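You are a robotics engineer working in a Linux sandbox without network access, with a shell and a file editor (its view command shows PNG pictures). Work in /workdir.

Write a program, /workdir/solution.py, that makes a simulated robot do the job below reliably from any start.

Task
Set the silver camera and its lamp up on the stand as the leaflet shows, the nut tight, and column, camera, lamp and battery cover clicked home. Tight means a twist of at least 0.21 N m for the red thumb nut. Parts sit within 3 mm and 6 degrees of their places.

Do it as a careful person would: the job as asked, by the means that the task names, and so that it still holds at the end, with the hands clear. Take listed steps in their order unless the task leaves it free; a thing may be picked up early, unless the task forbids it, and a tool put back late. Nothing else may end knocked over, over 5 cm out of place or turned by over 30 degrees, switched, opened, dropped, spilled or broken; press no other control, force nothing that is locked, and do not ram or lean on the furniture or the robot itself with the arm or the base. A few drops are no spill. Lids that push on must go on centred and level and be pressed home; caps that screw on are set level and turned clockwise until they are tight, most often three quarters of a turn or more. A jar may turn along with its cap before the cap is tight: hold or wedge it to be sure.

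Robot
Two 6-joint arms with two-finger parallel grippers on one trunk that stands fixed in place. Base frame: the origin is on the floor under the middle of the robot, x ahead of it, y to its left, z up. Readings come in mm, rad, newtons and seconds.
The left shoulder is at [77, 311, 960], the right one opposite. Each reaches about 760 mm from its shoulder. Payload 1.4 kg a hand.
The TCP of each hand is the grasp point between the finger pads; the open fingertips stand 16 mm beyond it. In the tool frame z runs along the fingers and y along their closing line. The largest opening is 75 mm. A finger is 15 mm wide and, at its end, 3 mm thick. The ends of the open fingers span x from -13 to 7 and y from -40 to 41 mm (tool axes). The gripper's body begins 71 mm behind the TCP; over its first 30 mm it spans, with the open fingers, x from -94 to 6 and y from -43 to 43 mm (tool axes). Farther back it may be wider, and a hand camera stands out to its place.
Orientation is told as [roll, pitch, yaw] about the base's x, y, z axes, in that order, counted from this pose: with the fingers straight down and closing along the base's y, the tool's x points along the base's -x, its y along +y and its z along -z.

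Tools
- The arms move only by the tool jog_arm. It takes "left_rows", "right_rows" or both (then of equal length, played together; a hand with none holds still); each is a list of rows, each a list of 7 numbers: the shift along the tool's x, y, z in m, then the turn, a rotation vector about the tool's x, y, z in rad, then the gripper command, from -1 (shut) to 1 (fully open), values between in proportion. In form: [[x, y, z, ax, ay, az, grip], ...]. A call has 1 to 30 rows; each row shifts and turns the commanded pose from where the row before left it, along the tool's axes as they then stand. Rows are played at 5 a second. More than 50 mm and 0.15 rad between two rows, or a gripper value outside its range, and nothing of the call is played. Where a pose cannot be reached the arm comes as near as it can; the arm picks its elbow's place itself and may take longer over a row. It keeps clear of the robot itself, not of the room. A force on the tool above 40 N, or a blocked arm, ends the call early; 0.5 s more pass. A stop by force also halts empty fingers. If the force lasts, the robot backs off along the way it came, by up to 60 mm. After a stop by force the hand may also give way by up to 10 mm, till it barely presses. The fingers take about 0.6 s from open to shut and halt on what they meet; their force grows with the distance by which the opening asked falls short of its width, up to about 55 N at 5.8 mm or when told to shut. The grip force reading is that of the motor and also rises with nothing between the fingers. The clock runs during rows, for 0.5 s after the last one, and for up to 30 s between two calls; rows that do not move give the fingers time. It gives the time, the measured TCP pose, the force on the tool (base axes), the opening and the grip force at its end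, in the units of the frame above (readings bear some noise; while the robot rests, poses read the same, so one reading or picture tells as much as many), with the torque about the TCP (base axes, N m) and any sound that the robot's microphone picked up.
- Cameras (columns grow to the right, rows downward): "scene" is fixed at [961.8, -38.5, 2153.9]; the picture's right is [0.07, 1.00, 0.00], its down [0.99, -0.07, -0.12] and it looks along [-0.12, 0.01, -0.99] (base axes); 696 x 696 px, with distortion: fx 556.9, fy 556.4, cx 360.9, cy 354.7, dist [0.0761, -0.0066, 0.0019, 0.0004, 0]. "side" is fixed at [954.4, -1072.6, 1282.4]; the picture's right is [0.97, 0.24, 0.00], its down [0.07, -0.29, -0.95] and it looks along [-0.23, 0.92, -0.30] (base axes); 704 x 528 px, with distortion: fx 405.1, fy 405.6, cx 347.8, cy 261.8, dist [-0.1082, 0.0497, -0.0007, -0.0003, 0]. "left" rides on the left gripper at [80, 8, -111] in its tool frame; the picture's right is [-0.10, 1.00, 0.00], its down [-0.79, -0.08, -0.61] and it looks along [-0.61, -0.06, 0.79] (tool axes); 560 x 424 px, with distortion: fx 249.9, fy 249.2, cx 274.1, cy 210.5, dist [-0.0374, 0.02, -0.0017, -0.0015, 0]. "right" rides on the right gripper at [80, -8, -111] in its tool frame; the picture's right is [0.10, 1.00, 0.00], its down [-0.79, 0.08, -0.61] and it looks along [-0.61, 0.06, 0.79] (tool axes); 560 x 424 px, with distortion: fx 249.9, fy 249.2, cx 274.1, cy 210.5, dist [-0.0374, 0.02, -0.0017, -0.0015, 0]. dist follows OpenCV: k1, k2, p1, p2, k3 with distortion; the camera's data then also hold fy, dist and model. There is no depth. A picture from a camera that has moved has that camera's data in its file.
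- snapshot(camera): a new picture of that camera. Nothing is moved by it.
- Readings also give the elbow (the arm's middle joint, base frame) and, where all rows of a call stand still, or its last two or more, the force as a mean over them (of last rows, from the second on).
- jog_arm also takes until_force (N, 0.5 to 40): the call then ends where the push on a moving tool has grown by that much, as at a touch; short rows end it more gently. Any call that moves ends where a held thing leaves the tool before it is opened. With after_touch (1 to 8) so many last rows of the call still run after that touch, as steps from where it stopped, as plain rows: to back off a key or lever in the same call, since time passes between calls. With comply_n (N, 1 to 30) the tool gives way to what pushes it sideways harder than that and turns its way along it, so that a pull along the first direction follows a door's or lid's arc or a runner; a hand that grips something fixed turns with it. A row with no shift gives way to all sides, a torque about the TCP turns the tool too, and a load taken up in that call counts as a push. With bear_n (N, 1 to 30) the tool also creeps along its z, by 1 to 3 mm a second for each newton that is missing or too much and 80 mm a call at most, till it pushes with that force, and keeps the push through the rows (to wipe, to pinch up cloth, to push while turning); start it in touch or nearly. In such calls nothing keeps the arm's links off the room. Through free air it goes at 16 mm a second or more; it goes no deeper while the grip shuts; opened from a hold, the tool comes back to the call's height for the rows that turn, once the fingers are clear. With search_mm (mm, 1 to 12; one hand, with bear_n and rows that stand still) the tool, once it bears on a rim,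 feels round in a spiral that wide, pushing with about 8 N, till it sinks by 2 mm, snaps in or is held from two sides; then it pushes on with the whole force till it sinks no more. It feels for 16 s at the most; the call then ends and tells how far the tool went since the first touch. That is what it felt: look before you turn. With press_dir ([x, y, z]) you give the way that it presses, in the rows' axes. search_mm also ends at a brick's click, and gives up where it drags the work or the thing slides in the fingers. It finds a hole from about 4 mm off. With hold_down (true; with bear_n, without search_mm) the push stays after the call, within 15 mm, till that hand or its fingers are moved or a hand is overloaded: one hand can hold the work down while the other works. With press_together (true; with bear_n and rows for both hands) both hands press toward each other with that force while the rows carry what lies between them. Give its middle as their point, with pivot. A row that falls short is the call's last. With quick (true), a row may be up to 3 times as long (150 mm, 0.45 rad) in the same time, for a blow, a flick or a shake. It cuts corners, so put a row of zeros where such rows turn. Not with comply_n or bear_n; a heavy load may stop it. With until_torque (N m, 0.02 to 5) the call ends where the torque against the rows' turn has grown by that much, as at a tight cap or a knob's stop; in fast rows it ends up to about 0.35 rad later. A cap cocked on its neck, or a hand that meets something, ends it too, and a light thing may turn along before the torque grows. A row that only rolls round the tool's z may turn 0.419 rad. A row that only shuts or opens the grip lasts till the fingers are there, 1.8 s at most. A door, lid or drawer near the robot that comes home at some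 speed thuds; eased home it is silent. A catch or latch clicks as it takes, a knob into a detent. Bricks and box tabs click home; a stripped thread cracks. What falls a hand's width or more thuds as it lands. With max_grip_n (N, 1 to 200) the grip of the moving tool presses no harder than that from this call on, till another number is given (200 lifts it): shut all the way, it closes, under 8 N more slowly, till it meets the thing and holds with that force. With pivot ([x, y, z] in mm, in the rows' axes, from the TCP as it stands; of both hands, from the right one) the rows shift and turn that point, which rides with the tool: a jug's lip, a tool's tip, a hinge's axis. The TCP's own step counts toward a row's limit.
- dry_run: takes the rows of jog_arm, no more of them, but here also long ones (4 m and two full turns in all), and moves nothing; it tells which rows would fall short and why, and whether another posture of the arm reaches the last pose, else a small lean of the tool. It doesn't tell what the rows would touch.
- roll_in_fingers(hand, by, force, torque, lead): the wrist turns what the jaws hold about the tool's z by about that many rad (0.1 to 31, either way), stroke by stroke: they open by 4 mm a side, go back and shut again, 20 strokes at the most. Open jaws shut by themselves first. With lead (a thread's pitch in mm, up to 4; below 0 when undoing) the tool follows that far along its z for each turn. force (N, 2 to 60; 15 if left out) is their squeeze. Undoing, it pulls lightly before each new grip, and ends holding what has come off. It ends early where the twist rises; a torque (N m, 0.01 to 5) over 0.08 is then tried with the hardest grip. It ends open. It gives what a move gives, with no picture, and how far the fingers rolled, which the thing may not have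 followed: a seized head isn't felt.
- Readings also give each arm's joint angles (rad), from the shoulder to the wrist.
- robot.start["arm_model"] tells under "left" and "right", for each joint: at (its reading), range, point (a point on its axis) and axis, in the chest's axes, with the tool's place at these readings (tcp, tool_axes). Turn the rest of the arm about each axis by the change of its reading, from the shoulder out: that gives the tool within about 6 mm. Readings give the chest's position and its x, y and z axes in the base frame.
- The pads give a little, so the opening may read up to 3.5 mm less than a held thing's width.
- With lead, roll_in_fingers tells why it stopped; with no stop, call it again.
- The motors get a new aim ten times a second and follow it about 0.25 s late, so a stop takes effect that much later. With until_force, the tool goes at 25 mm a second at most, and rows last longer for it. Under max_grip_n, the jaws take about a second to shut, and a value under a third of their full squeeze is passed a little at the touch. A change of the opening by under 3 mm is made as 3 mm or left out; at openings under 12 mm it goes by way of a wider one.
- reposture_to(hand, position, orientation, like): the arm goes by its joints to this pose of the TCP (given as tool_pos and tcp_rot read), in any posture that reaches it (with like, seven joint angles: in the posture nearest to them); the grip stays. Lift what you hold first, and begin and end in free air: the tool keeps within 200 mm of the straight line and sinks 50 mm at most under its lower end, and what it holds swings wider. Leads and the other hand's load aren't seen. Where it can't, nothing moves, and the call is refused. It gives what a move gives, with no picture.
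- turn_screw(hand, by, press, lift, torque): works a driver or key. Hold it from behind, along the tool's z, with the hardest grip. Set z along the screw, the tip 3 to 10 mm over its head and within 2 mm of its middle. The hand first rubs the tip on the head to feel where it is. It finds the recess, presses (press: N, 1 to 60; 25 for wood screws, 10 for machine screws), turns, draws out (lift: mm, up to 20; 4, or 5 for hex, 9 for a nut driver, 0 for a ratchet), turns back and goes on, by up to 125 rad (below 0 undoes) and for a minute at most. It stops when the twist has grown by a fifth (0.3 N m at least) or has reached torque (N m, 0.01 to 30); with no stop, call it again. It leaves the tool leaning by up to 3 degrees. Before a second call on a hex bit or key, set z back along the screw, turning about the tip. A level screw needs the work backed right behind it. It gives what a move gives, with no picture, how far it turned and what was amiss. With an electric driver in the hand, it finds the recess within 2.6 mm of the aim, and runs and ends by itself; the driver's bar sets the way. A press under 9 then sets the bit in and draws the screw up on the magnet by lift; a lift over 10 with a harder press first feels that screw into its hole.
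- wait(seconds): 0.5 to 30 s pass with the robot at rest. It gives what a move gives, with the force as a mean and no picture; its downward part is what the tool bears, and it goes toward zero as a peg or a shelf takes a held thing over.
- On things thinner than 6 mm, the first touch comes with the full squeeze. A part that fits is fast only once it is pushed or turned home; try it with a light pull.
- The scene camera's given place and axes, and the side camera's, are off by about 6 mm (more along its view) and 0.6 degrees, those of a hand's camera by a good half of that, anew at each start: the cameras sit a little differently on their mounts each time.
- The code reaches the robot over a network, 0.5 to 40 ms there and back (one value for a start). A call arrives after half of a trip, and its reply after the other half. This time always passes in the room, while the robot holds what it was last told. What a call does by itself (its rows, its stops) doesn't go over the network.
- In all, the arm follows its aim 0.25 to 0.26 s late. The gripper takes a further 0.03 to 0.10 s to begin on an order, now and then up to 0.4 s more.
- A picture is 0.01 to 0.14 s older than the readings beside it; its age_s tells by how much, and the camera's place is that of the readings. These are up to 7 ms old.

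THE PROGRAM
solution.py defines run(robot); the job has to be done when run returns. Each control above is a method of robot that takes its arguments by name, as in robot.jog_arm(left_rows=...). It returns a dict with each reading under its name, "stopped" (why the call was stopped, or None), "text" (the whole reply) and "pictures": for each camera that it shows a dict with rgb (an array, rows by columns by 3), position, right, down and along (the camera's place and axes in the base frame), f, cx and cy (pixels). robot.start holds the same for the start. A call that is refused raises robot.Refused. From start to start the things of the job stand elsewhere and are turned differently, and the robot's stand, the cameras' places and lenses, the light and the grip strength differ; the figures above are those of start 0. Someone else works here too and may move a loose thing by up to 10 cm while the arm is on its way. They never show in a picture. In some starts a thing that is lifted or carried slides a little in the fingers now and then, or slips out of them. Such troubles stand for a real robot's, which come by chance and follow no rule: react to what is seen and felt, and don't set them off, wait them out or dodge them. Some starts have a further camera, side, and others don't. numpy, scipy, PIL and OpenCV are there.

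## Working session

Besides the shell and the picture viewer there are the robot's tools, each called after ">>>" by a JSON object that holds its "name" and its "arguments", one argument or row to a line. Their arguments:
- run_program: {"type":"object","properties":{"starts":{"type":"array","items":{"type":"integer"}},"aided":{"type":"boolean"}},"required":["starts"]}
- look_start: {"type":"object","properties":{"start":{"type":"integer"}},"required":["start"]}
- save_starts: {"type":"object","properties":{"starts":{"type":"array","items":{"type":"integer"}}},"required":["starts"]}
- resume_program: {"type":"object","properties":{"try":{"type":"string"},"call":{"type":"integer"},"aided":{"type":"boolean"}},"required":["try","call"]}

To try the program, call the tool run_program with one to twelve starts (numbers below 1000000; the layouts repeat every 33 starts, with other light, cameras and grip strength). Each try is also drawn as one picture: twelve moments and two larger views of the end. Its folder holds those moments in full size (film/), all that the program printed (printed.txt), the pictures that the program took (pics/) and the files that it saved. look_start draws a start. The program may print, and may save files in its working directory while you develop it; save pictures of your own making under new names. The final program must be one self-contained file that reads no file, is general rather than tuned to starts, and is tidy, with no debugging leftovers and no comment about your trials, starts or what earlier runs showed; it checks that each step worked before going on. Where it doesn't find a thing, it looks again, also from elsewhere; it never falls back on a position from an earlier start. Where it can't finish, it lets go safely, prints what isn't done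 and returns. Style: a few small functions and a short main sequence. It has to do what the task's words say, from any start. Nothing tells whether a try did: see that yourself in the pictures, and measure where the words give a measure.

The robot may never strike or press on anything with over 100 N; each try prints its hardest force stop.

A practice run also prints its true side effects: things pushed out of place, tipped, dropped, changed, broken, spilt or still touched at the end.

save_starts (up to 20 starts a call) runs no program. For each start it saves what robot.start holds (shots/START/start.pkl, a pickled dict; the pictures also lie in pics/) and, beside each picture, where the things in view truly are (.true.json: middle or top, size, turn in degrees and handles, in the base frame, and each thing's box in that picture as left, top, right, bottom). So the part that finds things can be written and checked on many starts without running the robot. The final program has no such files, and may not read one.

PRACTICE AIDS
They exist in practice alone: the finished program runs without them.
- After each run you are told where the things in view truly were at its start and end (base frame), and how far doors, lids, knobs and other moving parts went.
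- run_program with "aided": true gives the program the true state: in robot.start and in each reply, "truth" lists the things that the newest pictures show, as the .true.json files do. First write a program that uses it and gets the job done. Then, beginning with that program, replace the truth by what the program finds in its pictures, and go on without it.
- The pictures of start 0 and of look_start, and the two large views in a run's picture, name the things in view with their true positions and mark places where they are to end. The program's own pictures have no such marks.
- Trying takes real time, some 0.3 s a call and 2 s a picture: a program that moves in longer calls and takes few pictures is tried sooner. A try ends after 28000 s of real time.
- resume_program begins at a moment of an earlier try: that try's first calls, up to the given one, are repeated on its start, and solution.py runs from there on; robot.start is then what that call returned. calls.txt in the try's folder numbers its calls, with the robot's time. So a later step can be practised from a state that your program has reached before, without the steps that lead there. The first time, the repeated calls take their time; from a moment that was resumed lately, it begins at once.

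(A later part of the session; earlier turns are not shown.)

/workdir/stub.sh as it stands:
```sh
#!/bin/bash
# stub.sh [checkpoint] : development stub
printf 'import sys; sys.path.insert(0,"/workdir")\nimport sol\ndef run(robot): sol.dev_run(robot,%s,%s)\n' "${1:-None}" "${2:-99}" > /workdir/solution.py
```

View /workdir/v/a.png

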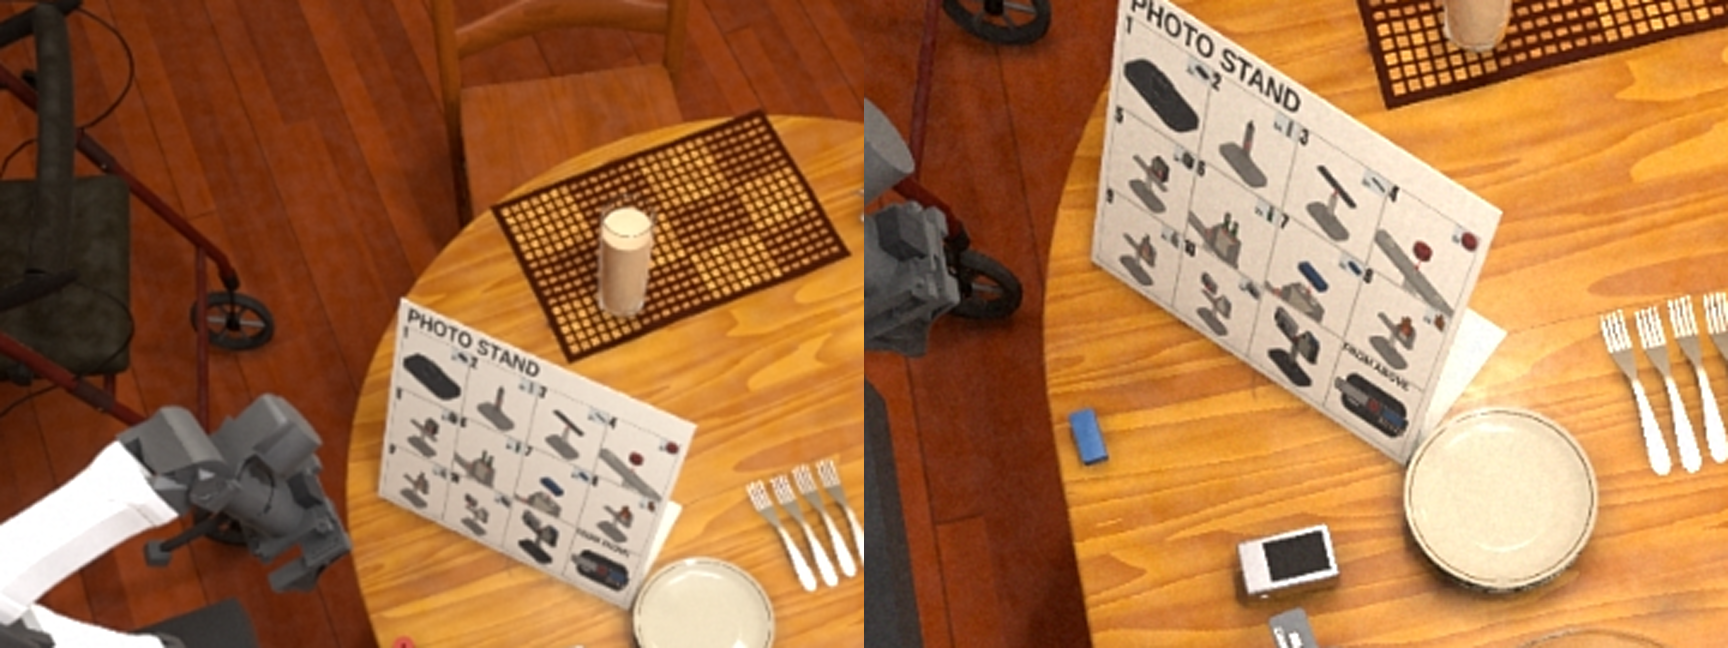

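```bash
cd /workdir && ./stub.sh None 10 && cat src/l_moves.py src/h_find.py
```

```text
# ---------------------------------------------------------------- moving about

Hold = collections.namedtuple('Hold', 'arm T width meeting', defaults=[None])


class Trouble(Exception):
    """A step did not work as it should."""


def require(condition, what):
    if not condition:
        raise Trouble(what)


def obstacles(bench, *but):
    """Everything that stands in the way, the arms apart."""
    return FURNITURE + bench.scenery + [(p.shape, p.place()) for p in bench.parts if p not in but]


def go(bench, arm, q, extra=(), alone=False):
    """Move through free air to a posture; the other arm makes room if it must and may."""
    if clearance(carrying(arm, arm.q[None]), obstacles(bench, arm.held))[0] > 5:
        arm.resync()
    doubt = np.sqrt(np.trace(bench.belief.relative(bench.foot if bench.foot.known else None, arm)[2][:3, :3]))
    for margin in (20 + min(doubt, 20), 12):
        legs = plan_path(arm, q, obstacles(bench, arm.held) + body(arm.other) + list(extra), margin)
        if legs:
            break
        if not (alone or arm.other.held):
            park(bench, arm.other)
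    require(legs, 'no free way for the %s arm' % arm.side)
    log('   go', arm.side, round(margin), [len(leg) for leg in legs])
    arm.parked = False
    path = [q for leg in legs for i, q in enumerate(leg) if i % 3 == 0 or min(i, len(leg) - 1 - i) < 3]
    require(not arm.follow(path, hold=2)['stopped'], 'the %s arm was stopped' % arm.side)


def park(bench, arm):
    if not arm.parked:
        arm.parked, side = True, np.sign(arm.chain.points[0, 1])
        go(bench, arm, arm.solve(shift(270, 350 * side, 1050) @ turn(Y, -20) @ FINGERS_DOWN)[0])
        arm.parked = True


def settle_in_fingers(arm, part, hold):
    """The pads have centred and squared the part; it rides on the hand from now on."""
    slip = twist_of(inv(part.place() @ hold) @ arm.place()) * [1, 0, 1, 0, 1, 0]
    T = inv(hold @ expand(slip))
    part.reset(arm, T, np.zeros((6, 6)))
    part.loosen(part.sliding(1.2) + spread(.3, .3, .3, .8, .8, .8))
    arm.held, part.handled = part, True


def must_see(bench, part, *arms):
    """Look at a part that is about to be touched; if it should show but does not, it has to be looked for."""
    root = part.root()
    subject = root if root is bench.foot else part
    for _ in range(2):
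        seen = doubted = False
        for arm in arms:
            view = bench.look(arm, True)
            seen |= root.known == SURE and any(p is part or p.root() is subject for p in view.seen)
            doubted |= root.known != SURE
            root.known = SURE
        if seen:
            return
        for arm in arms:
            arm.doubt(.6)
    if doubted or not root.parent and subject is not bench.foot:
        (root if doubted else subject).known = ROUGH
    raise Trouble('the %s is not seen where it was' % part.name)


def approach(bench, arm, part, hold, opening):
    """Line the fingers up just short of a part, then slide them in until they are at the hold."""
    def target(short):
        return part.place() @ hold @ shift(z=-short)

    def reach(short, tolerance, tries):
        arm.line(target(short), step=7)
        arm.settle(target(short), tolerance=tolerance, tries=tries)
        return abs(inv(target(short)) @ arm.place())[:3, 3].max() < 4

    shorts = np.arange(14, 38, 2)
    gaps = clearance(hand_clouds(arm.side, np.array([target(s) for s in shorts]), max(opening - 14, 0)), [(part.shape, part.place())])
    entry, snug = shorts[min((gaps < 4).sum(), len(shorts) - 1)], opening == 75
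    sweep = np.linspace(arm.opening, opening, 8)
    if clearance(hand_clouds(arm.side, np.tile(arm.place(), (8, 1, 1)), sweep), obstacles(bench)).min() < 6:
        park(bench, arm)
    arm.set_grip(opening)
    go(bench, arm, arm.solve(target(45))[0])
    for _ in range(3):
        must_see(bench, part, arm)
        reach(entry, (3, 2, 3, 3, 3, 3), 2)
        bench.look(arm)
        hand = hand_clouds(arm.side, target(0)[None], opening)
        if part.root().known != SURE or clearance(hand, hand_obstacles(arm.other.side, arm.other.place(), arm.other.opening))[0] < 1:
            arm.line(target(45), step=10)
            raise Trouble('the %s has moved' % part.name)
        arm.settle(target(entry), tolerance=(2.5, .8, 2.5, 1.5, 2, 1.5) if snug else (3, 2, 3, 3, 3, 3))
        if (not snug or reach(entry - 10, (2.5, 1.5, 2.5, 3, 3, 3), 2)) and reach(0, (1.5, 1.2, 1.3, 2, 2.5, 2.5), 5):
            log('   at grip', entry, sc(inv(target(0)) @ arm.place()), arm.wrench[:3])
            return
        log('   BLOCKED', sc(inv(target(0)) @ arm.place()), arm.wrench[:3])
        arm.line(target(45), step=10)
        part.jostle(5)
    raise Trouble('the fingers do not get round the %s' % part.name)


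def withdraw(arm):
    """Open the fingers a little and draw them back."""
    arm.set_grip(eased(max(arm.width, arm.opening if arm.grip == -1 else 0)))
    arm.line(arm.place() @ shift(z=-40), step=10, hold=2)


def filled(arm):
    """Whether the shut fingers stand as far apart as the thing they should hold is wide."""
    return -4.5 < arm.opening - arm.width < 3.5


def close_on(arm, part, width, force):
    arm.width = width
    arm.close_gently(width)
    arm.set_grip(0, max_grip_n=force)
    log('   gripped', part.name, arm.opening, arm.squeeze, arm.wrench[:3])
    if not filled(arm):
        withdraw(arm)
        part.jostle(5)
        raise Trouble('the fingers missed the %s' % part.name)


def grip(bench, arm, part, hold, width):
    approach(bench, arm, part, hold, wide(width))
    close_on(arm, part, width, 200)
    settle_in_fingers(arm, part, hold)


def check_held(bench, arm):
    """See how the part sits in the fingers; it may have slid or dropped since the last look."""
    part = arm.held
    part.loosen(part.sliding(1))
    if filled(arm) and (part in bench.look(arm).seen or arm.opening > 1.5 or part in bench.look(arm).seen):
        return
    part.lay(part.place(), MISSING)
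    arm.held = None
    raise Trouble('the %s has left the fingers' % part.name)


def pick_up(bench, part, hold):
    arm = hold.arm
    park(bench, arm.other)
    lift = part.seat.clear if part.parent is part.seat.base else 35
    grip(bench, arm, part, hold.T, hold.width)
    arm.line(shift(z=lift) @ arm.place(), step=5, hold=2)
    check_held(bench, arm)


def let_go(arm, base):
    arm.held.attach(base)
    arm.held = None
    arm.command([arm.q + arm.neutral()])
    withdraw(arm)


def free_spot(bench, part, hold, extra=(), anyhow=False):
    """A pose on the table for a part so held, among the others but clear of them and of the bracket's rest, or None."""
    x, y, _ = bench.foot.centre()
    others = obstacles(bench, part) + list(extra) + [block(0, x - 80, y - 130, y + 160, 0, TABLE + 14)]
    tilts = [tilt for tilt, _ in KINDS[part.name].rests if abs(tilt[2, :3]).max() > .99]
    tilts += [tilt for tilt, _ in UP + FACES + SIDES + OVERTURNED if anyhow and np.ptp(apply(tilt, part.shape.corners)[:, 2]) < 75]
    for tilt in tilts:
        spots = RANDOM.dirichlet([.1] * len(bench.spots), 4000) @ bench.spots + RANDOM.uniform([0, -70], [50, 70], (4000, 2))
        poses = np.array([shift(*spot) @ turn(Z, RANDOM.uniform(0, 360)) for spot in spots]) @ resting(part.shape, tilt)
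        room = clearance([(PART_CLOUDS[part.name], poses)], others[1:], 70)
        poses, room = poses[room > 15], room[room > 15]
        costs = ease_of(hold.arm, poses @ hold.T, np.full(len(poses), wide(hold.width)), [up(1), back(45), up(35)], others) - room / 30
        if np.isfinite(costs).any():
            return poses[costs.argmin()]
    return None


def put_down(bench, arm, T=None):
    """Set the held part on the table."""
    part = arm.held
    T = free_spot(bench, part, Hold(arm, inv(part.T), arm.width), anyhow=True) if T is None else T
    require(T is not None, 'no room to put the %s down' % part.name)
    park(bench, arm.other)
    go(bench, arm, arm.solve(up(35)(T) @ inv(part.T))[0])
    bench.look(arm, True)
    arm.line(up(3)(T) @ inv(part.T), step=6)
    arm.settle(up(3)(T), part.T, tolerance=(4, 4, 2, 2, 2, 2), tries=3)
    arm.bear(up(-2)(T), part.T, -2 * Z)
    let_go(arm, None)
    part.lay(T, ROUGH)
# ---------------------------------------------------------------- finding things on the table

class View:
    """A picture, the camera's place when it was taken, and the hands that were then in the way (room frame)."""

    def __init__(self, picture, place, hands):
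        self.picture, self.eye, self.T, self.hands = picture, place[:3, 3], inv(place), hands

    def pixels(self, points):
        return self.picture.project(apply(self.T, points))

    def near(self, area, reach):
        return np.clip(np.repeat(self.eye[:2], 2) + [-reach, reach] * 2, np.repeat(area[::2], 2), np.repeat(area[1::2], 2))

    def shows(self, points, others, border=3):
        seen = self.picture.inside(self.pixels(points), border)
        for shape, T, margin in self.hands + others:
            seen[seen] = ~shape.hides(apply(inv(T), self.eye), apply(inv(T), points[seen]), margin)
        return seen

    def locate(self, shape, T, cov, others):
        return locate(self.picture, shape, self.T @ T, cov, [(s, self.T @ place, margin) for s, place, margin in self.hands + others])


def core(shape):
    """Points inside a shape's main solid."""
    corners = shape.solids[0][1]
    ends = corners[np.linspace(0, len(corners) - 1, 16).astype(int)] - corners.mean(0)
    return corners.mean(0) + np.r_[ends * .85, ends[::2] * .45]


def carry(poses, points):
    return (poses[:, :3].reshape(-1, 4) @ np.c_[points, np.ones(len(points))].T.astype(poses.dtype)).reshape(-1, 3, len(points)).transpose(0, 2, 1)


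def colour_match(picture, shape, tone, poses):
    share = picture.pick(picture.tone(tone), picture.project(carry(poses, core(shape)))).mean(1)
    return np.minimum(share + .35, 1)


def edge_match(picture, shape, poses, blur, count):
    """The mean edge evidence on the faces turned to the camera, for many poses at once."""
    marks = np.cumsum(np.linalg.norm(shape.b - shape.a, axis=1) * shape.weight)
    along = np.interp((np.arange(count) + .5) / count * marks[-1], np.r_[0, marks], np.arange(len(marks) + 1))
    i = along.astype(int)
    points = shape.a[i] + (along - i)[:, None] * (shape.b - shape.a)[i]
    eyes = -np.einsum('hji,hj->hi', poses[:, :3, :3], poses[:, :3, 3])
    f1, f2 = (eyes @ n[i].T - (n[i] * points).sum(1) for n in (shape.n1, shape.n2))
    pixels = picture.project(carry(poses, points))
    tangent = picture.project(carry(poses, points + unit(shape.b - shape.a)[i])) - pixels
    weight = np.where(shape.smooth[i] > 0, f1 * f2 < 0, np.maximum(f1, f2) > 0) * np.hypot(tangent[..., 0], tangent[..., 1])
    return (picture.edges_at(pixels, tangent, shape.shade[i], blur) * weight).sum(1) / (weight.sum(1) + 1e-6)


def lying(name, shape, T, length, degrees):
    """The covariance of a thing that lies on the table; only a bracket may lean on something."""
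    tilt = (5, 7, 3) if name == 'bracket' else (.3, .4, .4)
    middle = adjoint(inv(T) @ pose(apply(T, shape.middle), T[:3, :3] if name == 'bracket' else None))
    return middle @ spread(length, length, *tilt, degrees) @ middle.T


def resting(shape, tilt):
    """The pose of a tilted shape that touches the table, its middle above the origin."""
    T = tilt @ pose(-core(shape).mean(0))
    return shift(z=TABLE - apply(T, shape.corners)[:, 2].min()) @ T


def overlaps(name, shape, T, others):
    """Whether a thing would be inside or on top of another; only the bracket may lie on top."""
    points = apply(T, core(shape))
    if name != 'bracket':
        points = np.r_[points, points * [1, 1, 0] + Z * (TABLE + 6)]
    return any((other.gap(apply(inv(place), points)) < -2.5).sum() > 3 for other, place, _ in others)


def guesses(view, kind, shape, area, others, count=18):
    """Poses on the table, within the area (x0, x1, y0, y1), at which colour and edges suggest the thing."""
    name, picture, found = kind.name, view.picture, []
    distance = np.linalg.norm(view.eye - np.r_[np.clip(view.eye[:2], area[::2], area[1::2]), TABLE])
    pixel = distance / picture.K[0, 0]
    blur = np.clip(round(shape.radius / pixel / 14), 1, 6)
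    step = 1.4 * blur * pixel
    places = np.mgrid[area[0]:area[1] + 1:step, area[2]:area[3] + 1:step, :1].reshape(3, -1).T
    span = int(3.5 * shape.radius / pixel)
    likeness = np.minimum(cv2.blur(picture.tone(kind.tone), (3 * blur, 3 * blur)), cv2.blur(picture.tone('wood'), (span, span)))
    for tilt, height in kind.rests:
        rest = shift(z=height) @ resting(shape, tilt)
        middles = places + apply(rest, core(shape).mean(0))
        likely = picture.pick(likeness, view.pixels(middles)) > .2
        likely[likely] = view.shows(middles[likely], others)
        round_one = not kind.period or name in ROUND and abs(tilt[2, 2]) > .9
        for yaw in [0] if round_one else np.arange(0, kind.period, min(step / shape.radius / DEG, 12)):
            poses = np.tile(turn(Z, yaw) @ rest, (likely.sum(), 1, 1))
            poses[:, :3, 3] += places[likely]
            found.append(poses.astype(np.float32))
    poses = np.concatenate(found)
    seen = view.T.astype(np.float32) @ poses
    colour = np.concatenate([colour_match(picture, shape, kind.tone, some) for some in np.array_split(seen, len(seen) // 20000 + 1)])
    order = np.flatnonzero(colour > .5)
    for samples, keep in ((72, 8000), (240, 2000)):
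        edges = [edge_match(picture, shape, seen[some], blur, samples) for some in np.array_split(order, len(order) // 4000 + 1)]
        order = order[np.argsort(-np.concatenate(edges) * colour[order])[:keep]]
    best, corners = [], carry(poses[order], core(shape)[:16:3])
    while len(order) and len(best) < count:
        T = pose(poses[order[0], :3, 3], Rotation.from_matrix(poses[order[0], :3, :3]).as_matrix())
        crowd = sum(np.linalg.norm(apply(T, shape.middle) - apply(other, shape.middle)) < shape.radius / 2 for other in best)
        if crowd < 7 and not overlaps(name, shape, T, others):
            best.append(T)
        apart = np.linalg.norm(corners - corners[0], axis=2).max(1) > 2.5 * step
        order, corners = order[apart], corners[apart]
    return [(T, lying(name, shape, T, .6 * step, .6 * step / shape.radius / DEG)) for T in best]


def find(view, kind, shape, area, others):
    """Scores and poses for the thing in one view, the best first."""
    found = []
    for T, cov in guesses(view, kind, shape, area, others):
        fit = view.locate(shape, T, cov, others)
        if fit and fit.amount:
            whole = Outline(view.picture, shape, fit.T).weight.sum()
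            colour = colour_match(view.picture, shape, kind.tone, fit.T[None])[0]
            found.append((fit.merit * min(fit.amount / whole + .3, 1) * colour, inv(view.T) @ fit.T))
    return sorted(found, key=lambda item: -item[0])


def find_all(view, wanted, area, others):
    """Find several things, given as shapes by part; where two claim one place, the better match gets it."""
    found, offers, others = {}, {}, list(others)
    while len(found) < len(wanted):
        for part in wanted.keys() - found.keys() - offers.keys():
            offers[part] = (find(view, part.kind, wanted[part], area, others) + [(0, None)])[0]
        part = max(offers, key=lambda part: offers[part][0])
        if offers[part][0] < .13:
            break
        found[part] = offers.pop(part)
        others.append((wanted[part], found[part][1], 1))
        offers = {p: (score, T) for p, (score, T) in offers.items()
                  if T is None or not overlaps(p.name, wanted[p], T, others[-1:]) and view.shows(apply(T, core(wanted[p])), others[-1:]).mean() > .8}
    return found
```

>>> {"name": "run_program", "arguments": {
  "starts": [92,93,91,95]
}}

```text
start 92: the program ran to its end; ended at 1228 s after 693 calls; force stops 0; side effects: none; picture: runs/060_start92/film.png
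truly, at the start (base frame, mm): photo stand foot middle [517.0, -10.0, 782.0], turned -100.0 degrees; camera bracket middle [402.0, -19.0, 782.0], turned -88.0 degrees; green battery middle [348.0, -301.0, 785.0], turned 122.0 degrees; green battery middle [584.0, -293.0, 785.0], turned 122.0 degrees; amber filter middle [393.0, -195.0, 807.0], turned -91.0 degrees; white diffuser middle [395.0, -285.0, 816.0], turned -91.0 degrees; square column middle [474.0, -180.0, 831.0], turned -91.0 degrees; red thumb nut middle [350.0, 317.0, 768.0], turned -133.0 degrees; silver camera middle [556.0, 170.0, 782.0], turned 89.0 degrees; black photo lamp middle [459.0, 157.0, 784.0], turned 121.0 degrees; blue battery cover middle [366.0, 174.0, 766.0], turned -75.0 degrees; camera parts holder middle [429.0, -240.0, 771.0], turned -91.0 degrees; bracket rest middle [402.0, -19.0, 767.0], turned -88.0 degrees; photo stand leaflet middle [605.0, 478.0, 893.0], turned -48.0 degrees
truly, at the end (base frame, mm): photo stand foot middle [517.0, -10.0, 782.0], turned -100.0 degrees; camera bracket middle [517.0, -10.0, 891.0], turned -99.0 degrees; green battery middle [505.0, -84.0, 944.0], turned 117.0 degrees; green battery middle [584.0, -293.0, 785.0], turned 122.0 degrees; amber filter middle [393.0, -195.0, 807.0], turned -91.0 degrees; white diffuser middle [395.0, -285.0, 816.0], turned -91.0 degrees; square column middle [517.0, -10.0, 837.0], turned -100.0 degrees; red thumb nut middle [517.0, -10.0, 900.0], turned -163.0 degrees; silver camera middle [556.0, 170.0, 782.0], turned 89.0 degrees; black photo lamp middle [498.0, -68.0, 926.0], turned -100.0 degrees; blue battery cover middle [366.0, 174.0, 766.0], turned -75.0 degrees; camera parts holder middle [429.0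, -240.0, 771.0], turned -91.0 degrees; blue washing bowl middle [540.0, -480.0, 801.0], turned 0.0 degrees; photo stand leaflet middle [605.0, 478.0, 893.0], turned -48.0 degrees
Trouble: no way to bring the battery to its place.
Trouble: no way to bring the battery to its place.
Trouble: no way to bring the battery to its place.
Trouble: no way to bring the battery to its place.
Trouble: no way to bring the battery to its place.
Trouble: no way to bring the battery to its place.
Trouble: no way to bring the battery to its place.
Trouble: no way to bring the battery to its place.
GAVE UP at step 6

start 93: the program ran to its end; ended at 1740 s after 982 calls; force stops 0; side effects: none; picture: runs/060_start93/film.png
truly, at the start (base frame, mm): photo stand foot middle [534.0, -15.0, 782.0], turned -81.0 degrees; camera bracket middle [368.0, 16.0, 782.0], turned -93.0 degrees; green battery middle [515.0, -343.0, 785.0], turned -153.0 degrees; green battery middle [592.0, -289.0, 785.0], turned -6.0 degrees; amber filter middle [405.0, -180.0, 807.0], turned -90.0 degrees; white diffuser middle [408.0, -270.0, 816.0], turned -90.0 degrees; square column middle [486.0, -165.0, 831.0], turned -90.0 degrees; red thumb nut middle [358.0, 192.0, 768.0], turned -137.0 degrees; silver camera middle [532.0, 168.0, 782.0], turned 1.0 degrees; black photo lamp middle [435.0, 233.0, 795.0], turned -101.0 degrees; blue battery cover middle [354.0, 363.0, 766.0], turned 96.0 degrees; photo stand leaflet middle [605.0, 478.0, 893.0], turned -48.0 degrees; blue washing bowl middle [540.0, -480.0, 801.0], turned 0.0 degrees; camera parts holder middle [441.0, -225.0, 771.0], turned -90.0 degrees
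truly, at the end (base frame, mm): photo stand foot middle [534.0, -15.0, 782.0], turned -81.0 degrees; camera bracket middle [534.0, -15.0, 891.0], turned -83.0 degrees; green battery middle [515.0, -343.0, 785.0], turned -153.0 degrees; green battery middle [543.0, -90.0, 944.0], turned 88.0 degrees; amber filter middle [404.0, -179.0, 807.0], turned -90.0 degrees; white diffuser middle [408.0, -269.0, 816.0], turned -90.0 degrees; square column middle [534.0, -15.0, 837.0], turned -82.0 degrees; red thumb nut middle [534.0, -15.0, 900.0], turned -159.0 degrees; silver camera middle [532.0, 168.0, 782.0], turned 1.0 degrees; black photo lamp middle [532.0, -76.0, 926.0], turned -82.0 degrees; blue battery cover middle [354.0, 363.0, 766.0], turned 96.0 degrees; camera parts holder middle [441.0, -224.0, 771.0], turned -90.0 degrees; blue washing bowl middle [540.0, -480.0, 801.0], turned 0.0 degrees; photo stand leaflet middle [605.0, 478.0, 893.0], turned -48.0 degrees; bracket rest middle [368.0, 16.0, 767.0], turned -93.0 degrees
Trouble: no way to bring the battery to its place.
Trouble: no way to bring the battery to its place.
Trouble: no way to bring the battery to its place.
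Trouble: no way to bring the battery to its place.
Trouble: no way to bring the battery to its place.
Trouble: no way to bring the battery to its place.
Trouble: no way to bring the battery to its place.
Trouble: no way to bring the battery to its place.
GAVE UP at step 6

start 91: the program ran to its end; ended at 1780 s after 1016 calls; force stops 0; side effects: none; picture: runs/060_start91/film.png
truly, at the start (base frame, mm): photo stand foot middle [509.0, 48.0, 782.0], turned -80.0 degrees; camera bracket middle [364.0, 98.0, 782.0], turned -90.0 degrees; green battery middle [358.0, -226.0, 785.0], turned -69.0 degrees; green battery middle [551.0, -75.0, 785.0], turned -122.0 degrees; amber filter middle [420.0, -162.0, 807.0], turned -87.0 degrees; white diffuser middle [428.0, -252.0, 816.0], turned -87.0 degrees; square column middle [501.0, -143.0, 831.0], turned -87.0 degrees; red thumb nut middle [374.0, 238.0, 768.0], turned -38.0 degrees; silver camera middle [575.0, 233.0, 782.0], turned -89.0 degrees; black photo lamp middle [481.0, 205.0, 784.0], turned 10.0 degrees; blue battery cover middle [353.0, 383.0, 766.0], turned 74.0 degrees; blue washing bowl middle [540.0, -430.0, 801.0], turned 0.0 degrees; camera parts holder middle [459.0, -205.0, 771.0], turned -87.0 degrees; photo stand leaflet middle [605.0, 528.0, 893.0], turned -48.0 degrees; bracket rest middle [364.0, 98.0, 767.0], turned -90.0 degrees
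truly, at the end (base frame, mm): photo stand foot middle [509.0, 48.0, 782.0], turned -80.0 degrees; camera bracket middle [508.0, 49.0, 891.0], turned -79.0 degrees; green battery middle [523.0, -25.0, 944.0], turned -23.0 degrees; green battery middle [517.0, 5.0, 944.0], turned 157.0 degrees; amber filter middle [500.0, -14.0, 938.0], turned -79.0 degrees; white diffuser middle [492.0, -16.0, 946.0], turned -79.0 degrees; square column middle [509.0, 48.0, 837.0], turned -80.0 degrees; red thumb nut middle [509.0, 48.0, 900.0], turned -23.0 degrees; silver camera middle [489.0, 114.0, 921.0], turned -80.0 degrees; black photo lamp middle [511.0, -12.0, 926.0], turned -79.0 degrees; blue battery cover middle [520.0, -10.0, 968.0], turned -80.0 degrees; camera parts holder middle [459.0, -205.0, 771.0], turned -87.0 degrees; blue washing bowl middle [540.0, -430.0, 801.0], turned 0.0 degrees; bracket rest middle [364.0, 98.0, 767.0], turned -90.0 degrees; photo stand leaflet middle [605.0, 528.0, 893.0], turned -48.0 degrees
Trouble: the battery is not seen where it was.
Trouble: no way to bring the camera to its place.

start 95: the program ran to its end; ended at 424 s after 125 calls; force stops 0; side effects: none; picture: runs/060_start95/film.png
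truly, at the start (base frame, mm): photo stand foot middle [542.0, -29.0, 782.0], turned -91.0 degrees; camera bracket middle [441.0, -40.0, 782.0], turned -90.0 degrees; green battery middle [386.0, -214.0, 785.0], turned 74.0 degrees; green battery middle [616.0, -226.0, 785.0], turned 78.0 degrees; amber filter middle [464.0, -245.0, 807.0], turned -95.0 degrees; white diffuser middle [459.0, -335.0, 816.0], turned -95.0 degrees; square column middle [546.0, -238.0, 831.0], turned -95.0 degrees; red thumb nut middle [441.0, 95.0, 768.0], turned -90.0 degrees; silver camera middle [634.0, 150.0, 790.0], turned -90.0 degrees; black photo lamp middle [413.0, 164.0, 784.0], turned 21.0 degrees; blue battery cover middle [521.0, 142.0, 766.0], turned 89.0 degrees; photo stand leaflet middle [655.0, 428.0, 893.0], turned -48.0 degrees; camera parts holder middle [496.0, -293.0, 771.0], turned -95.0 degrees; blue washing bowl middle [590.0, -530.0, 801.0], turned 0.0 degrees
truly, at the end (base frame, mm): photo stand foot middle [542.0, -29.0, 782.0], turned -91.0 degrees; camera bracket middle [441.0, -40.0, 782.0], turned -90.0 degrees; green battery middle [386.0, -214.0, 785.0], turned 74.0 degrees; green battery middle [616.0, -226.0, 785.0], turned 78.0 degrees; amber filter middle [464.0, -245.0, 807.0], turned -95.0 degrees; white diffuser middle [459.0, -335.0, 816.0], turned -95.0 degrees; square column middle [542.0, -29.0, 837.0], turned -91.0 degrees; red thumb nut middle [441.0, 95.0, 768.0], turned -90.0 degrees; silver camera middle [634.0, 150.0, 790.0], turned -90.0 degrees; black photo lamp middle [413.0, 164.0, 784.0], turned 21.0 degrees; blue battery cover middle [521.0, 142.0, 766.0], turned 89.0 degrees; camera parts holder middle [496.0, -293.0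, 771.0], turned -95.0 degrees; photo stand leaflet middle [655.0, 428.0, 893.0], turned -48.0 degrees; bracket rest middle [441.0, -40.0, 767.0], turned -90.0 degrees
Trouble: the camera has moved.
Trouble: no way to bring the bracket to its place.
Trouble: no way to bring the bracket to its place.
Trouble: no way to bring the bracket to its place.
Trouble: no way to bring the bracket to its place.
Trouble: no way to bring the bracket to its place.
Trouble: no way to bring the bracket to its place.
Trouble: no way to bring the bracket to its place.
Trouble: no way to bring the bracket to its place.
GAVE UP at step 1
```

```bash
cd /workdir && for s in 92 93 95 91; do echo "## $s"; grep -E "REPORT|judge battery|found battery|judge bracket|ROUTE bat|ROUTE bra|CHECKPOINT.*_(6|1|0|-1|10) " runs/060_start$s/log.txt | cut -c1-150 | uniq | head -24; done
```

```text
## 92
   found battery 0.52 [349.3 -293.4 760.0]
   found battery 0.32 [336.5 -291.5 760.0]
   judge bracket 4 best 0 674/0.69 336/0.58 320/0.57 [401.8 -11.0 774.3]
   judge battery 2 best 2 6/0.39 -3/0.21 -6/0.17 [356.3 -301.4 767.0]
   judge battery 2 best 0 41/0.70 5/0.30 -8/0.14 [349.3 -293.4 760.0]
REPORT 92 off [-1. -7.] battery2(25,89) calls 42 pics 9
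CHECKPOINT 060_92_-1 call 42
CHECKPOINT 060_92_0 call 42
CHECKPOINT 060_92_1 call 92
ROUTE bracket 1.93 right 36 [0.0 0.0 1.0] [-0.1 0.0 -1.0] left 9 [28.0 3.0 4.5] [-0.1 1.0 0.0]
ROUTE battery 1.34 right 14 [0.0 0.0 39.0] [0.6 0.1 -0.8]
CHECKPOINT 060_92_6 call 689
ROUTE battery 0.00
## 93
   found battery 0.21 [770.5 342.1 767.0]
   found battery 0.17 [426.9 272.7 760.0]
   judge bracket 4 best 4 574/0.62 569/0.62 563/0.61 [364.1 27.9 775.3]
   judge battery 4 best 0 3/0.28 [426.9 272.7 760.0]
   found battery 0.54 [584.4 -280.0 760.0]
   judge battery 4 best 0 89/0.75 14/0.33 2/0.26 [585.1 -280.9 760.0]
   judge battery 4 best 0 -11/0.12 [770.5 342.1 767.0]
REPORT 93 off [  3. -10.] battery2:M calls 85 pics 23
CHECKPOINT 060_93_-1 call 85
   found battery 0.20 [770.2 341.8 767.0]
   judge battery 4 best 0 -10/0.12 [770.2 341.8 767.0]
CHECKPOINT 060_93_0 call 118
   found battery 0.21 [770.2 341.7 767.0]
   judge battery 4 best 0 -10/0.13 [770.2 341.7 767.0]
CHECKPOINT 060_93_1 call 209
   found battery 0.23 [770.5 341.4 767.0]
   judge battery 4 best 0 -10/0.12 [770.5 341.4 767.0]
ROUTE bracket 2.02 left 36 [0.0 0.0 1.0] [0.1 0.0 -1.0] right 9 [-28.0 -3.0 4.5] [0.4 0.9 0.0]
   found battery 0.22 [771.0 341.7 767.0]
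   judge battery 4 best 0 -5/0.16 [771.0 341.7 767.0]
   found battery 0.22 [767.8 338.5 767.0]
   judge battery 4 best 0 -10/0.10 [767.8 338.5 767.0]
   found battery 0.23 [771.2 341.5 767.0]
   judge battery 4 best 0 -5/0.17 [771.2 341.5 767.0]
## 95
   found battery 0.86 [376.9 -219.8 760.0]
   found battery 0.52 [375.2 -208.1 760.0]
   judge battery 2 best 1 12/0.43 9/0.36 0/0.25 [386.5 -217.5 760.1]
   judge battery 3 best 6 8/0.35 5/0.29 4/0.31 [389.1 -206.1 760.0]
   judge bracket 4 best 0 329/0.62 283/0.58 272/0.57 [437.6 -47.5 773.9]
   found battery 0.54 [614.9 -233.2 760.0]
   judge battery 3 best 0 80/0.85 70/0.78 54/0.65 [614.9 -233.2 760.0]
REPORT 95 off [2. 6.] camera:M calls 37 pics 7
CHECKPOINT 060_95_-1 call 37
CHECKPOINT 060_95_0 call 64
CHECKPOINT 060_95_1 call 110
ROUTE bracket 0.00
## 91
   found battery 0.14 [372.3 -223.2 760.0]
   found battery 0.66 [360.7 -226.0 767.0]
   judge battery 2 best 2 43/0.81 37/0.65 15/0.42 [363.0 -219.9 760.1]
   judge battery 1 best 1 16/0.52 15/0.74 7/0.37 [358.5 -228.1 760.0]
   judge bracket 4 best 2 557/0.69 489/0.66 474/0.61 [373.4 104.0 774.9]
REPORT 91 off [-8. -4.] cover(5,0) battery2(9,0) calls 41 pics 8
CHECKPOINT 060_91_-1 call 41
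CHECKPOINT 060_91_0 call 41
CHECKPOINT 060_91_1 call 97
ROUTE bracket 0.51 left 36 [0.0 0.0 1.0] [0.6 0.0 -0.8]
ROUTE battery 1.52 left 14 [0.0 0.0 39.0] [-0.0 -0.8 -0.6]
CHECKPOINT 060_91_6 call 634
ROUTE battery 1.22 right 14 [-0.0 0.0 39.0] [0.5 -0.6 -0.6]
   judge battery 2 best 0 -25/0.05 [360.2 -228.3 760.0]
   found battery 0.56 [557.4 -72.0 760.1]
   judge battery 4 best 0 105/0.83 81/0.70 3/0.27 [557.4 -72.0 760.1]
ROUTE battery 1.31 right 14 [-0.0 -3.0 39.0] [0.0 0.7 -0.7]
CHECKPOINT 060_91_10 call 902
```

```bash
cd /workdir && cat src/d_parts.py src/i_world.py
```

```text
# ---------------------------------------------------------------- the parts (origin bottom centre, z up, front -y)

TABLE = 760
FRONT, BACK, UNDER = turn(X, 90), turn(X, -90) @ turn(Z, 180), turn(X, 180)


def foot_shape(s):
    s.prism(rect(180, 110, 29.4), 0, 13, bevel=3.8, bottom=.4)
    s.prism(rect(44, 35.7, 4.6), 13, 45, bottom=.5)
    s.mark(rect(22.6, 16.6), 45)


def column_shape(s):
    s.prism(rect(22, 16), 0, 110.2)
    s.prism(rect(16.1, 11.2), 110.2, 117, bevel=.5)
    s.prism(disc(5.6), 117, 130)


def bracket_shape(s):
    s.prism(rect(200, 36, 6), 0, 9.1, bevel=1.6)
    s.mark(rect(16.6, 11.6), 9.1)
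    for x in (-68, 60):
        s.prism(rect(16, 10, 0, x), 9.1, 15.6, top=.5, bottom=.5, sides=.5)
        s.mark(rect(13.2, 7.2, 0, x), 17, shade=1)


def nut_shape(s):
    s.prism(disc(29.8), 3.8, 16.8)
    s.prism(disc(23), 0, 3.8, top=0)
    s.mark(disc(7.5), 16.8)


def lamp_shape(s):
    s.prism(rect(69.8, 29, 0, 0, .4), 0, 70, bevel=3.9)
    for side in (-1, 1):
        s.mark(disc(16.6, 15 * side), 70)
        s.prism(rect(3.5, 20.5, 0, 34.7 * side, -22.9), 0, 62)
        for y, thick in ((-24, 4), (-31.5, 3)):
            s.prism(rect(5, thick, 0, 30.5 * side, y), 4.3, 60.5, top=0, bottom=0, sides=.3)
    s.prism(rect(66, 19, 0, 0, -23.6), 0, 4.3, sides=0, top=.3)
    s.mark(rect(16.8, 10.9), 0, UNDER)


def camera_shape(s):
    s.prism(rect(96.5, 31.4), 0, 57.7, bevel=5.8)
    s.mark(rect(62.4, 44, 0, -10.1, 28.8), 15.3, BACK)
    s.prism(disc(43.9, 11.7, 27.3), 15.7, 19.8, FRONT)
    s.prism(disc(32.7, 11.7, 27.3), 19.8, 28.7, FRONT)
    s.mark(rect(17.2, 10.8), 0, UNDER)
    s.mark(rect(15.7, 32.4, 0, -35.7, 23.3), 16.2, FRONT)
    s.prism(disc(10.2, -33), 57.7, 60, top=.5, bottom=.5)


def cover_shape(s):
    s.prism(rect(58.3, 26.2, 3.5), 0, 13.6, bevel=2.5)
    s.mark(rect(53, 21.4), 0, UNDER, weight=1, lean=3)


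def battery_shape(s):
    s.prism(disc(13.8), 0, 34.7, top=.4)
    s.prism(disc(13.8), 34.7, 48.3, bottom=0)


def filter_shape(s, top=83):
    s.prism(rect(64, 3), 0, 63.4)
    s.prism(rect(21.1, 3), 63.4, top, bottom=0)


def diffuser_shape(s):
    filter_shape(s, 100)


def holder_shape(s):
    s.prism(rect(190, 140, 8), 0, 22, bevel=1.3, bottom=.5)
    for x in (0, 55):
        s.mark(disc(16.3, x, 45), 22)


def rings(*sizes):
    return np.concatenate([np.c_[disc(diameter), [z] * 20] for diameter, z in sizes])


def bowl_shape(s):
    s.solid(rings((184, 0), (220, 81)))
    s.mark(disc(216, n=40), 82, shade=0)


def plates_shape(s):
    s.solid(rings((200, 0), (200, 33)))
    s.mark(disc(198, n=40), 34, shade=1)


def dome_shape(s):
    s.solid(rings((300, 0), (300, 90), (260, 140), (160, 170), (40, 204)))
    s.mark(disc(292, n=60), 88, shade=0, weight=1)
    s.mark(disc(45), 184, shade=0, weight=4)
    s.glass = True


def leaflet_shape(s):
    s.prism(rect(420, 306, 0, 0, 153), -2, 0, shift(y=-96) @ turn(X, 60), bottom=0, sides=0)
    s.prism(rect(420, 193), 0, 2, bottom=0, sides=0)
    s.solid(np.r_[box_corners(-130, 130, -85, 96, 0, 0), box_corners(-130, 130, 10, 15, 170, 170)])


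def make(build):
    shape = Shape()
    build(shape)
    return shape.done()


SHAPES = {build.__name__[:-6]: make(build) for build in (
    foot_shape, column_shape, bracket_shape, nut_shape, lamp_shape, camera_shape, cover_shape, battery_shape,
    filter_shape, diffuser_shape, holder_shape, bowl_shape, plates_shape, dome_shape, leaflet_shape)}

# For each thing: its colour, the turn after which it looks the same, and how it may lie (tilt, height of its support).
UP = [(np.eye(4), 0)]
FACES = [(turn(X, 90), 0), (turn(X, -90), 0)]
SIDES = [(turn(Y, 90), 0), (turn(Y, -90), 0)]
LEANING = [(np.eye(4), 14), (turn(X, 30), 0), (turn(X, -30), 0), (turn(X, 15), 2), (turn(X, -15), 2)]
TIPPED = [(turn(Y, -15.5) @ turn(X, 90), 0)]
OVERTURNED = [(UNDER, 0)]
Kind = collections.namedtuple('Kind', 'name tone period rests')
KINDS = {kind[0]: Kind(*kind) for kind in (
    ('leaflet', 'grey', 360, UP), ('plates', 'grey', 0, UP), ('bowl', 'teal', 0, UP), ('dome', 'wood', 0, UP),
    ('foot', 'dark', 360, UP), ('holder', 'wood', 360, UP), ('bracket', 'grey', 360, UP + LEANING),
    ('lamp', 'dark', 360, UP + FACES), ('camera', 'grey', 360, UP + FACES + TIPPED), ('cover', 'blue', 360, UP + OVERTURNED + FACES[:1]),
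    ('nut', 'red', 360, UP), ('battery', 'green', 360, UP + FACES[:1]),
    ('column', 'any', 360, UP + FACES[:1] + SIDES[:1]), ('filter', 'amber', 360, FACES[:1]), ('diffuser', 'grey', 360, FACES[:1]))}
AFTER_A_FALL = dict(lamp=SIDES + OVERTURNED, camera=SIDES + OVERTURNED, nut=FACES[:1] + OVERTURNED,
                    bracket=FACES + OVERTURNED + [(turn(X, 150), 0), (turn(X, -150), 0)])
ROUND = {'nut': 18, 'battery': 18}
BYSTANDERS = ('leaflet', 'plates', 'bowl', 'dome')
IN_HOLDER = dict(column=shift(-60, 45, 6), filter=shift(-45, -36, 6), diffuser=shift(45, -33.5, 6))
# ---------------------------------------------------------------- the bench as the robot knows it

ON_TABLE = spread(1, 1, .1, .05, .05, 1)
FIT_FLOOR = spread(.12, .12, .12, .1, .1, .1)
MISSING, ROUGH, SURE = range(3)


class Part(Frame):
    def __init__(self, belief, name):
        super().__init__(belief, None, np.eye(4), np.zeros((6, 6)))
        self.name, self.shape, self.kind = name, SHAPES[name], KINDS[name]
        self.known, self.handled, self.seat = MISSING, False, None

    def centre(self):
        return apply(self.place(), self.shape.middle)

    def root(self):
        return self.parent.root() if isinstance(self.parent, Part) else self

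    def sliding(self, slid):
        """The spread of a held part that may have slid by about so many mm between the pads."""
        return adjoint(inv(self.T)) @ spread(slid, .1 + slid / 20, slid, .3 + slid / 5, 2.5 * slid, .3 + slid / 5) @ adjoint(inv(self.T)).T

    def jostle(self, length):
        """Allow that the part, with what it stands on, has been pushed by about so many mm."""
        root = self.root()
        root.loosen(root.sliding(length / 3) if root.parent else lying(root.name, root.shape, root.T, length, length * .8))

    def lay(self, T, known):
        """Put the part on the table. The foot looks the same both ways round; its front is taken to face the robot."""
        if self.name == 'foot' and T[0, 1] < 0:
            T = T @ turn(Z, 180)
        self.reset(None, T, lying(self.name, self.shape, T, 3, 2))
        self.known = known
        if known == MISSING and self.handled:
            self.kind = self.kind._replace(rests=KINDS[self.name].rests + AFTER_A_FALL.get(self.name, []))


def coloured(picture, part, T, others):
    """Whether a red or blue part, at the pose T in the camera's frame, has its colour wherever the picture is light enough to tell."""
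    tone, points = part.kind.tone, apply(T, core(part.shape))
    pixels = picture.project(points[View(picture, np.eye(4), []).shows(points, others)])
    pixels = pixels[picture.pick(picture.rgb.max(2), pixels) > 55]
    return tone not in ('red', 'blue') or len(pixels) < 8 or picture.pick(picture.tone(tone), pixels).mean() > .12


class Bench:
    def __init__(self, robot):
        self.robot, self.belief, self.scenery, self.spots = robot, Belief(), [], []
        trunk = Frame(self.belief, None, np.eye(4), spread(8, 8, .1, .01, .01, .6))
        self.arms = self.left, self.right = [Arm(robot, trunk, side) for side in ('left', 'right')]
        self.left.other, self.right.other = self.right, self.left
        self.kit = {key: Part(self.belief, key.rstrip('2')) for key in (
            'foot holder bracket lamp camera cover nut battery battery2 column filter diffuser').split()}
        self.foot = self.kit['foot']
        self.scene = Frame(self.belief, None, Picture(robot.start['pictures']['scene']).told, spread(6, 6, 6, .3, .3, .5))
        for name, T in IN_HOLDER.items():
            self.kit[name].reset(self.kit['holder'], T, spread(1, 1, .3, 2.5, 2.5, 1))
            self.kit[name].known = SURE
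        for arm in self.arms:
            self.fit_mount(arm, Picture(robot.start['pictures'][arm.side]))

    def known(self, least):
        return [p for p in self.kit.values() if min(p.known, p.root().known) >= least]

    @property
    def parts(self):
        return self.known(ROUGH)

    def whole(self, part):
        """The shape of a part with all that rides on it."""
        shape = Shape()
        for p in sorted(self.kit.values(), key=lambda p: p is not part):
            if p.rides_on(part):
                shape.add(p.shape, inv(part.place()) @ p.place())
        return shape.done()

    def around(self, *but):
        """What may hide something, but for these parts and what rides on them."""
        return [(shape, T, 1) for shape, T in self.scenery] + [
            (p.shape, p.place(), 1) for p in self.parts if not any(p.rides_on(b) for b in but)]

    def fit_mount(self, arm, picture):
        """Find how the hand camera sits, from the outline of the fingers."""
        fingers = Shape()
        for shape, T in gripper(np.eye(4), arm.opening)[:2]:
            fingers.add(shape, T)
        fingers.done().solids = []
        prior, _, cov = self.belief.relative(arm.camera, arm)
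        fit = locate(picture, fingers, prior, cov)
        if fit and fit.quality > .2:
            self.belief.measure(arm.camera, arm, fit.T, fit.info, fit.pull, FIT_FLOOR)

    def hands(self, own=None, *holders):
        """The hands and arms as things that hide others. Best known are a camera's own hand and the one that holds the part."""
        pieces = [(shape, T, 1.5 if arm in (own, *holders) else 6) for arm in self.arms for shape, T in gripper(arm.place(), arm.opening)]
        return pieces + [(shape, T, 0) for arm in self.arms if arm is not own for shape, T in body(arm)[3:]]

    def occluders(self, camera, but):
        things = [(p.shape, p.place(), -.1 if p.parent in but or any(b.parent is p for b in but) else 1) for p in self.parts if p not in but]
        view = inv(camera.place())
        return [(shape, view @ T, margin) for shape, T, margin in self.hands(camera.parent, *[b.parent for b in but]) + things + self.around(*self.parts)]

    def snapshot(self, name):
        return Picture(self.robot.snapshot(camera=name)['pictures'][name])

    def fit_part(self, picture, camera, part):
        """Fit a part and tell whether it is there. One picture tells little of its distance; a held part may have slid."""
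        prior, _, cov = self.belief.relative(camera, part)
        others, ray = self.occluders(camera, [part]), np.r_[part.shape.middle - inv(prior)[:3, 3], 0, 0, 0]
        along = np.outer(unit(ray), unit(ray))
        fit = locate(picture, part.shape, prior, cov + 2 * FIT_FLOOR, others)
        for slid in (4, 10) if fit and isinstance(part.parent, Arm) else ():
            across = np.linalg.inv(np.linalg.inv(cov + part.sliding(slid)) + along * 25 / slid ** 2)
            wider = fit.quality < .6 - slid / 40 and locate(picture, part.shape, prior, across, others)
            if wider and wider.amount > 25 and wider.quality > max(fit.quality + .15, .33) and coloured(picture, part, wider.T, others):
                log('   SLID', part.name, slid, '%.2f -> %.2f' % (fit.quality, wider.quality), sc(inv(prior) @ wider.T))
                part.loosen(part.sliding(slid))
                fit = wider
        good = (bool(fit) and fit.quality > .28 + .02 * max(20 - fit.amount, 0) and fit.amount > 10 and fit.surprise < 6
                and (isinstance(part.parent, Arm) or fit.quality > .5 or coloured(picture, part, fit.T, others)))
        if fit and fit.amount and (not good or fit.surprise > 2 or part.parent): log('   fit', part.name, good, 'q %.2f n %d s %.1f' % (fit.quality, fit.amount, fit.surprise), twist_of(inv(prior) @ fit.T) / [1, 1, 1, DEG, DEG, DEG])
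        if good:
            self.belief.measure(camera, part, fit.T, fit.info, fit.pull, FIT_FLOOR + along * (ray @ ray) * (.2 / part.shape.radius) ** 2)
        return good

    def extents(self, picture, camera, parts):
        """How much of each part's outline a picture should show, the largest first."""
        sizes = {p: Outline(picture, p.shape, inv(camera.place()) @ p.place(), self.occluders(camera, [p])).weight.sum() for p in parts}
        return {p: sizes[p] for p in sorted(parts, key=sizes.get, reverse=True) if sizes[p] > 10}

    def fit_group(self, picture, camera, least=ROUGH):
        """Find the camera's rough place from all standing parts at once."""
        sizes = self.extents(picture, camera, [p for p in self.known(least) if not p.root().parent])
        if sum(sizes.values()) < 80:
            return False
        anchor, group = next(iter(sizes)), Shape()
        for p in sizes:
            group.add(p.shape, inv(anchor.place()) @ p.place())
        prior, _, cov = self.belief.relative(camera, anchor)
        fit = locate(picture, group.done(), prior, cov, self.occluders(camera, list(sizes)))
        if fit: log('   group', anchor.name, 'q %.2f n %d s %.1f' % (fit.quality, fit.amount, fit.surprise), twist_of(inv(prior) @ fit.T) / [1, 1, 1, DEG, DEG, DEG])
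        if not fit or fit.quality < .2:
            return False
        self.belief.measure(camera, anchor, fit.T, fit.info, fit.pull, spread(1.5, 1.5, 1.5, .5, .5, .5))
        return True

    def look(self, arm, group=False):
        """Take a picture and fit the parts in it. It returns the view, and doubts what should show but does not."""
        picture = self.snapshot(arm.side)
        placed = group and self.fit_group(picture, arm.camera)
        sizes = self.extents(picture, arm.camera, self.known(SURE))
        seen = [p for p in sizes if self.fit_part(picture, arm.camera, p)]
        for root in {p.root() for p in sizes if not p.root().parent}:
            expected, found = (sum(sizes[p] for p in some if p.root() is root) for some in (sizes, seen))
            if expected > 70 and found < .3 * expected:
                log('   DOUBT', root.name)
                root.known = ROUGH
        debug_picture(self, picture, arm.camera)
        view = View(picture, arm.camera.place(), self.hands(arm))
        view.seen, view.placed = seen, placed or bool(seen)
        return view
```

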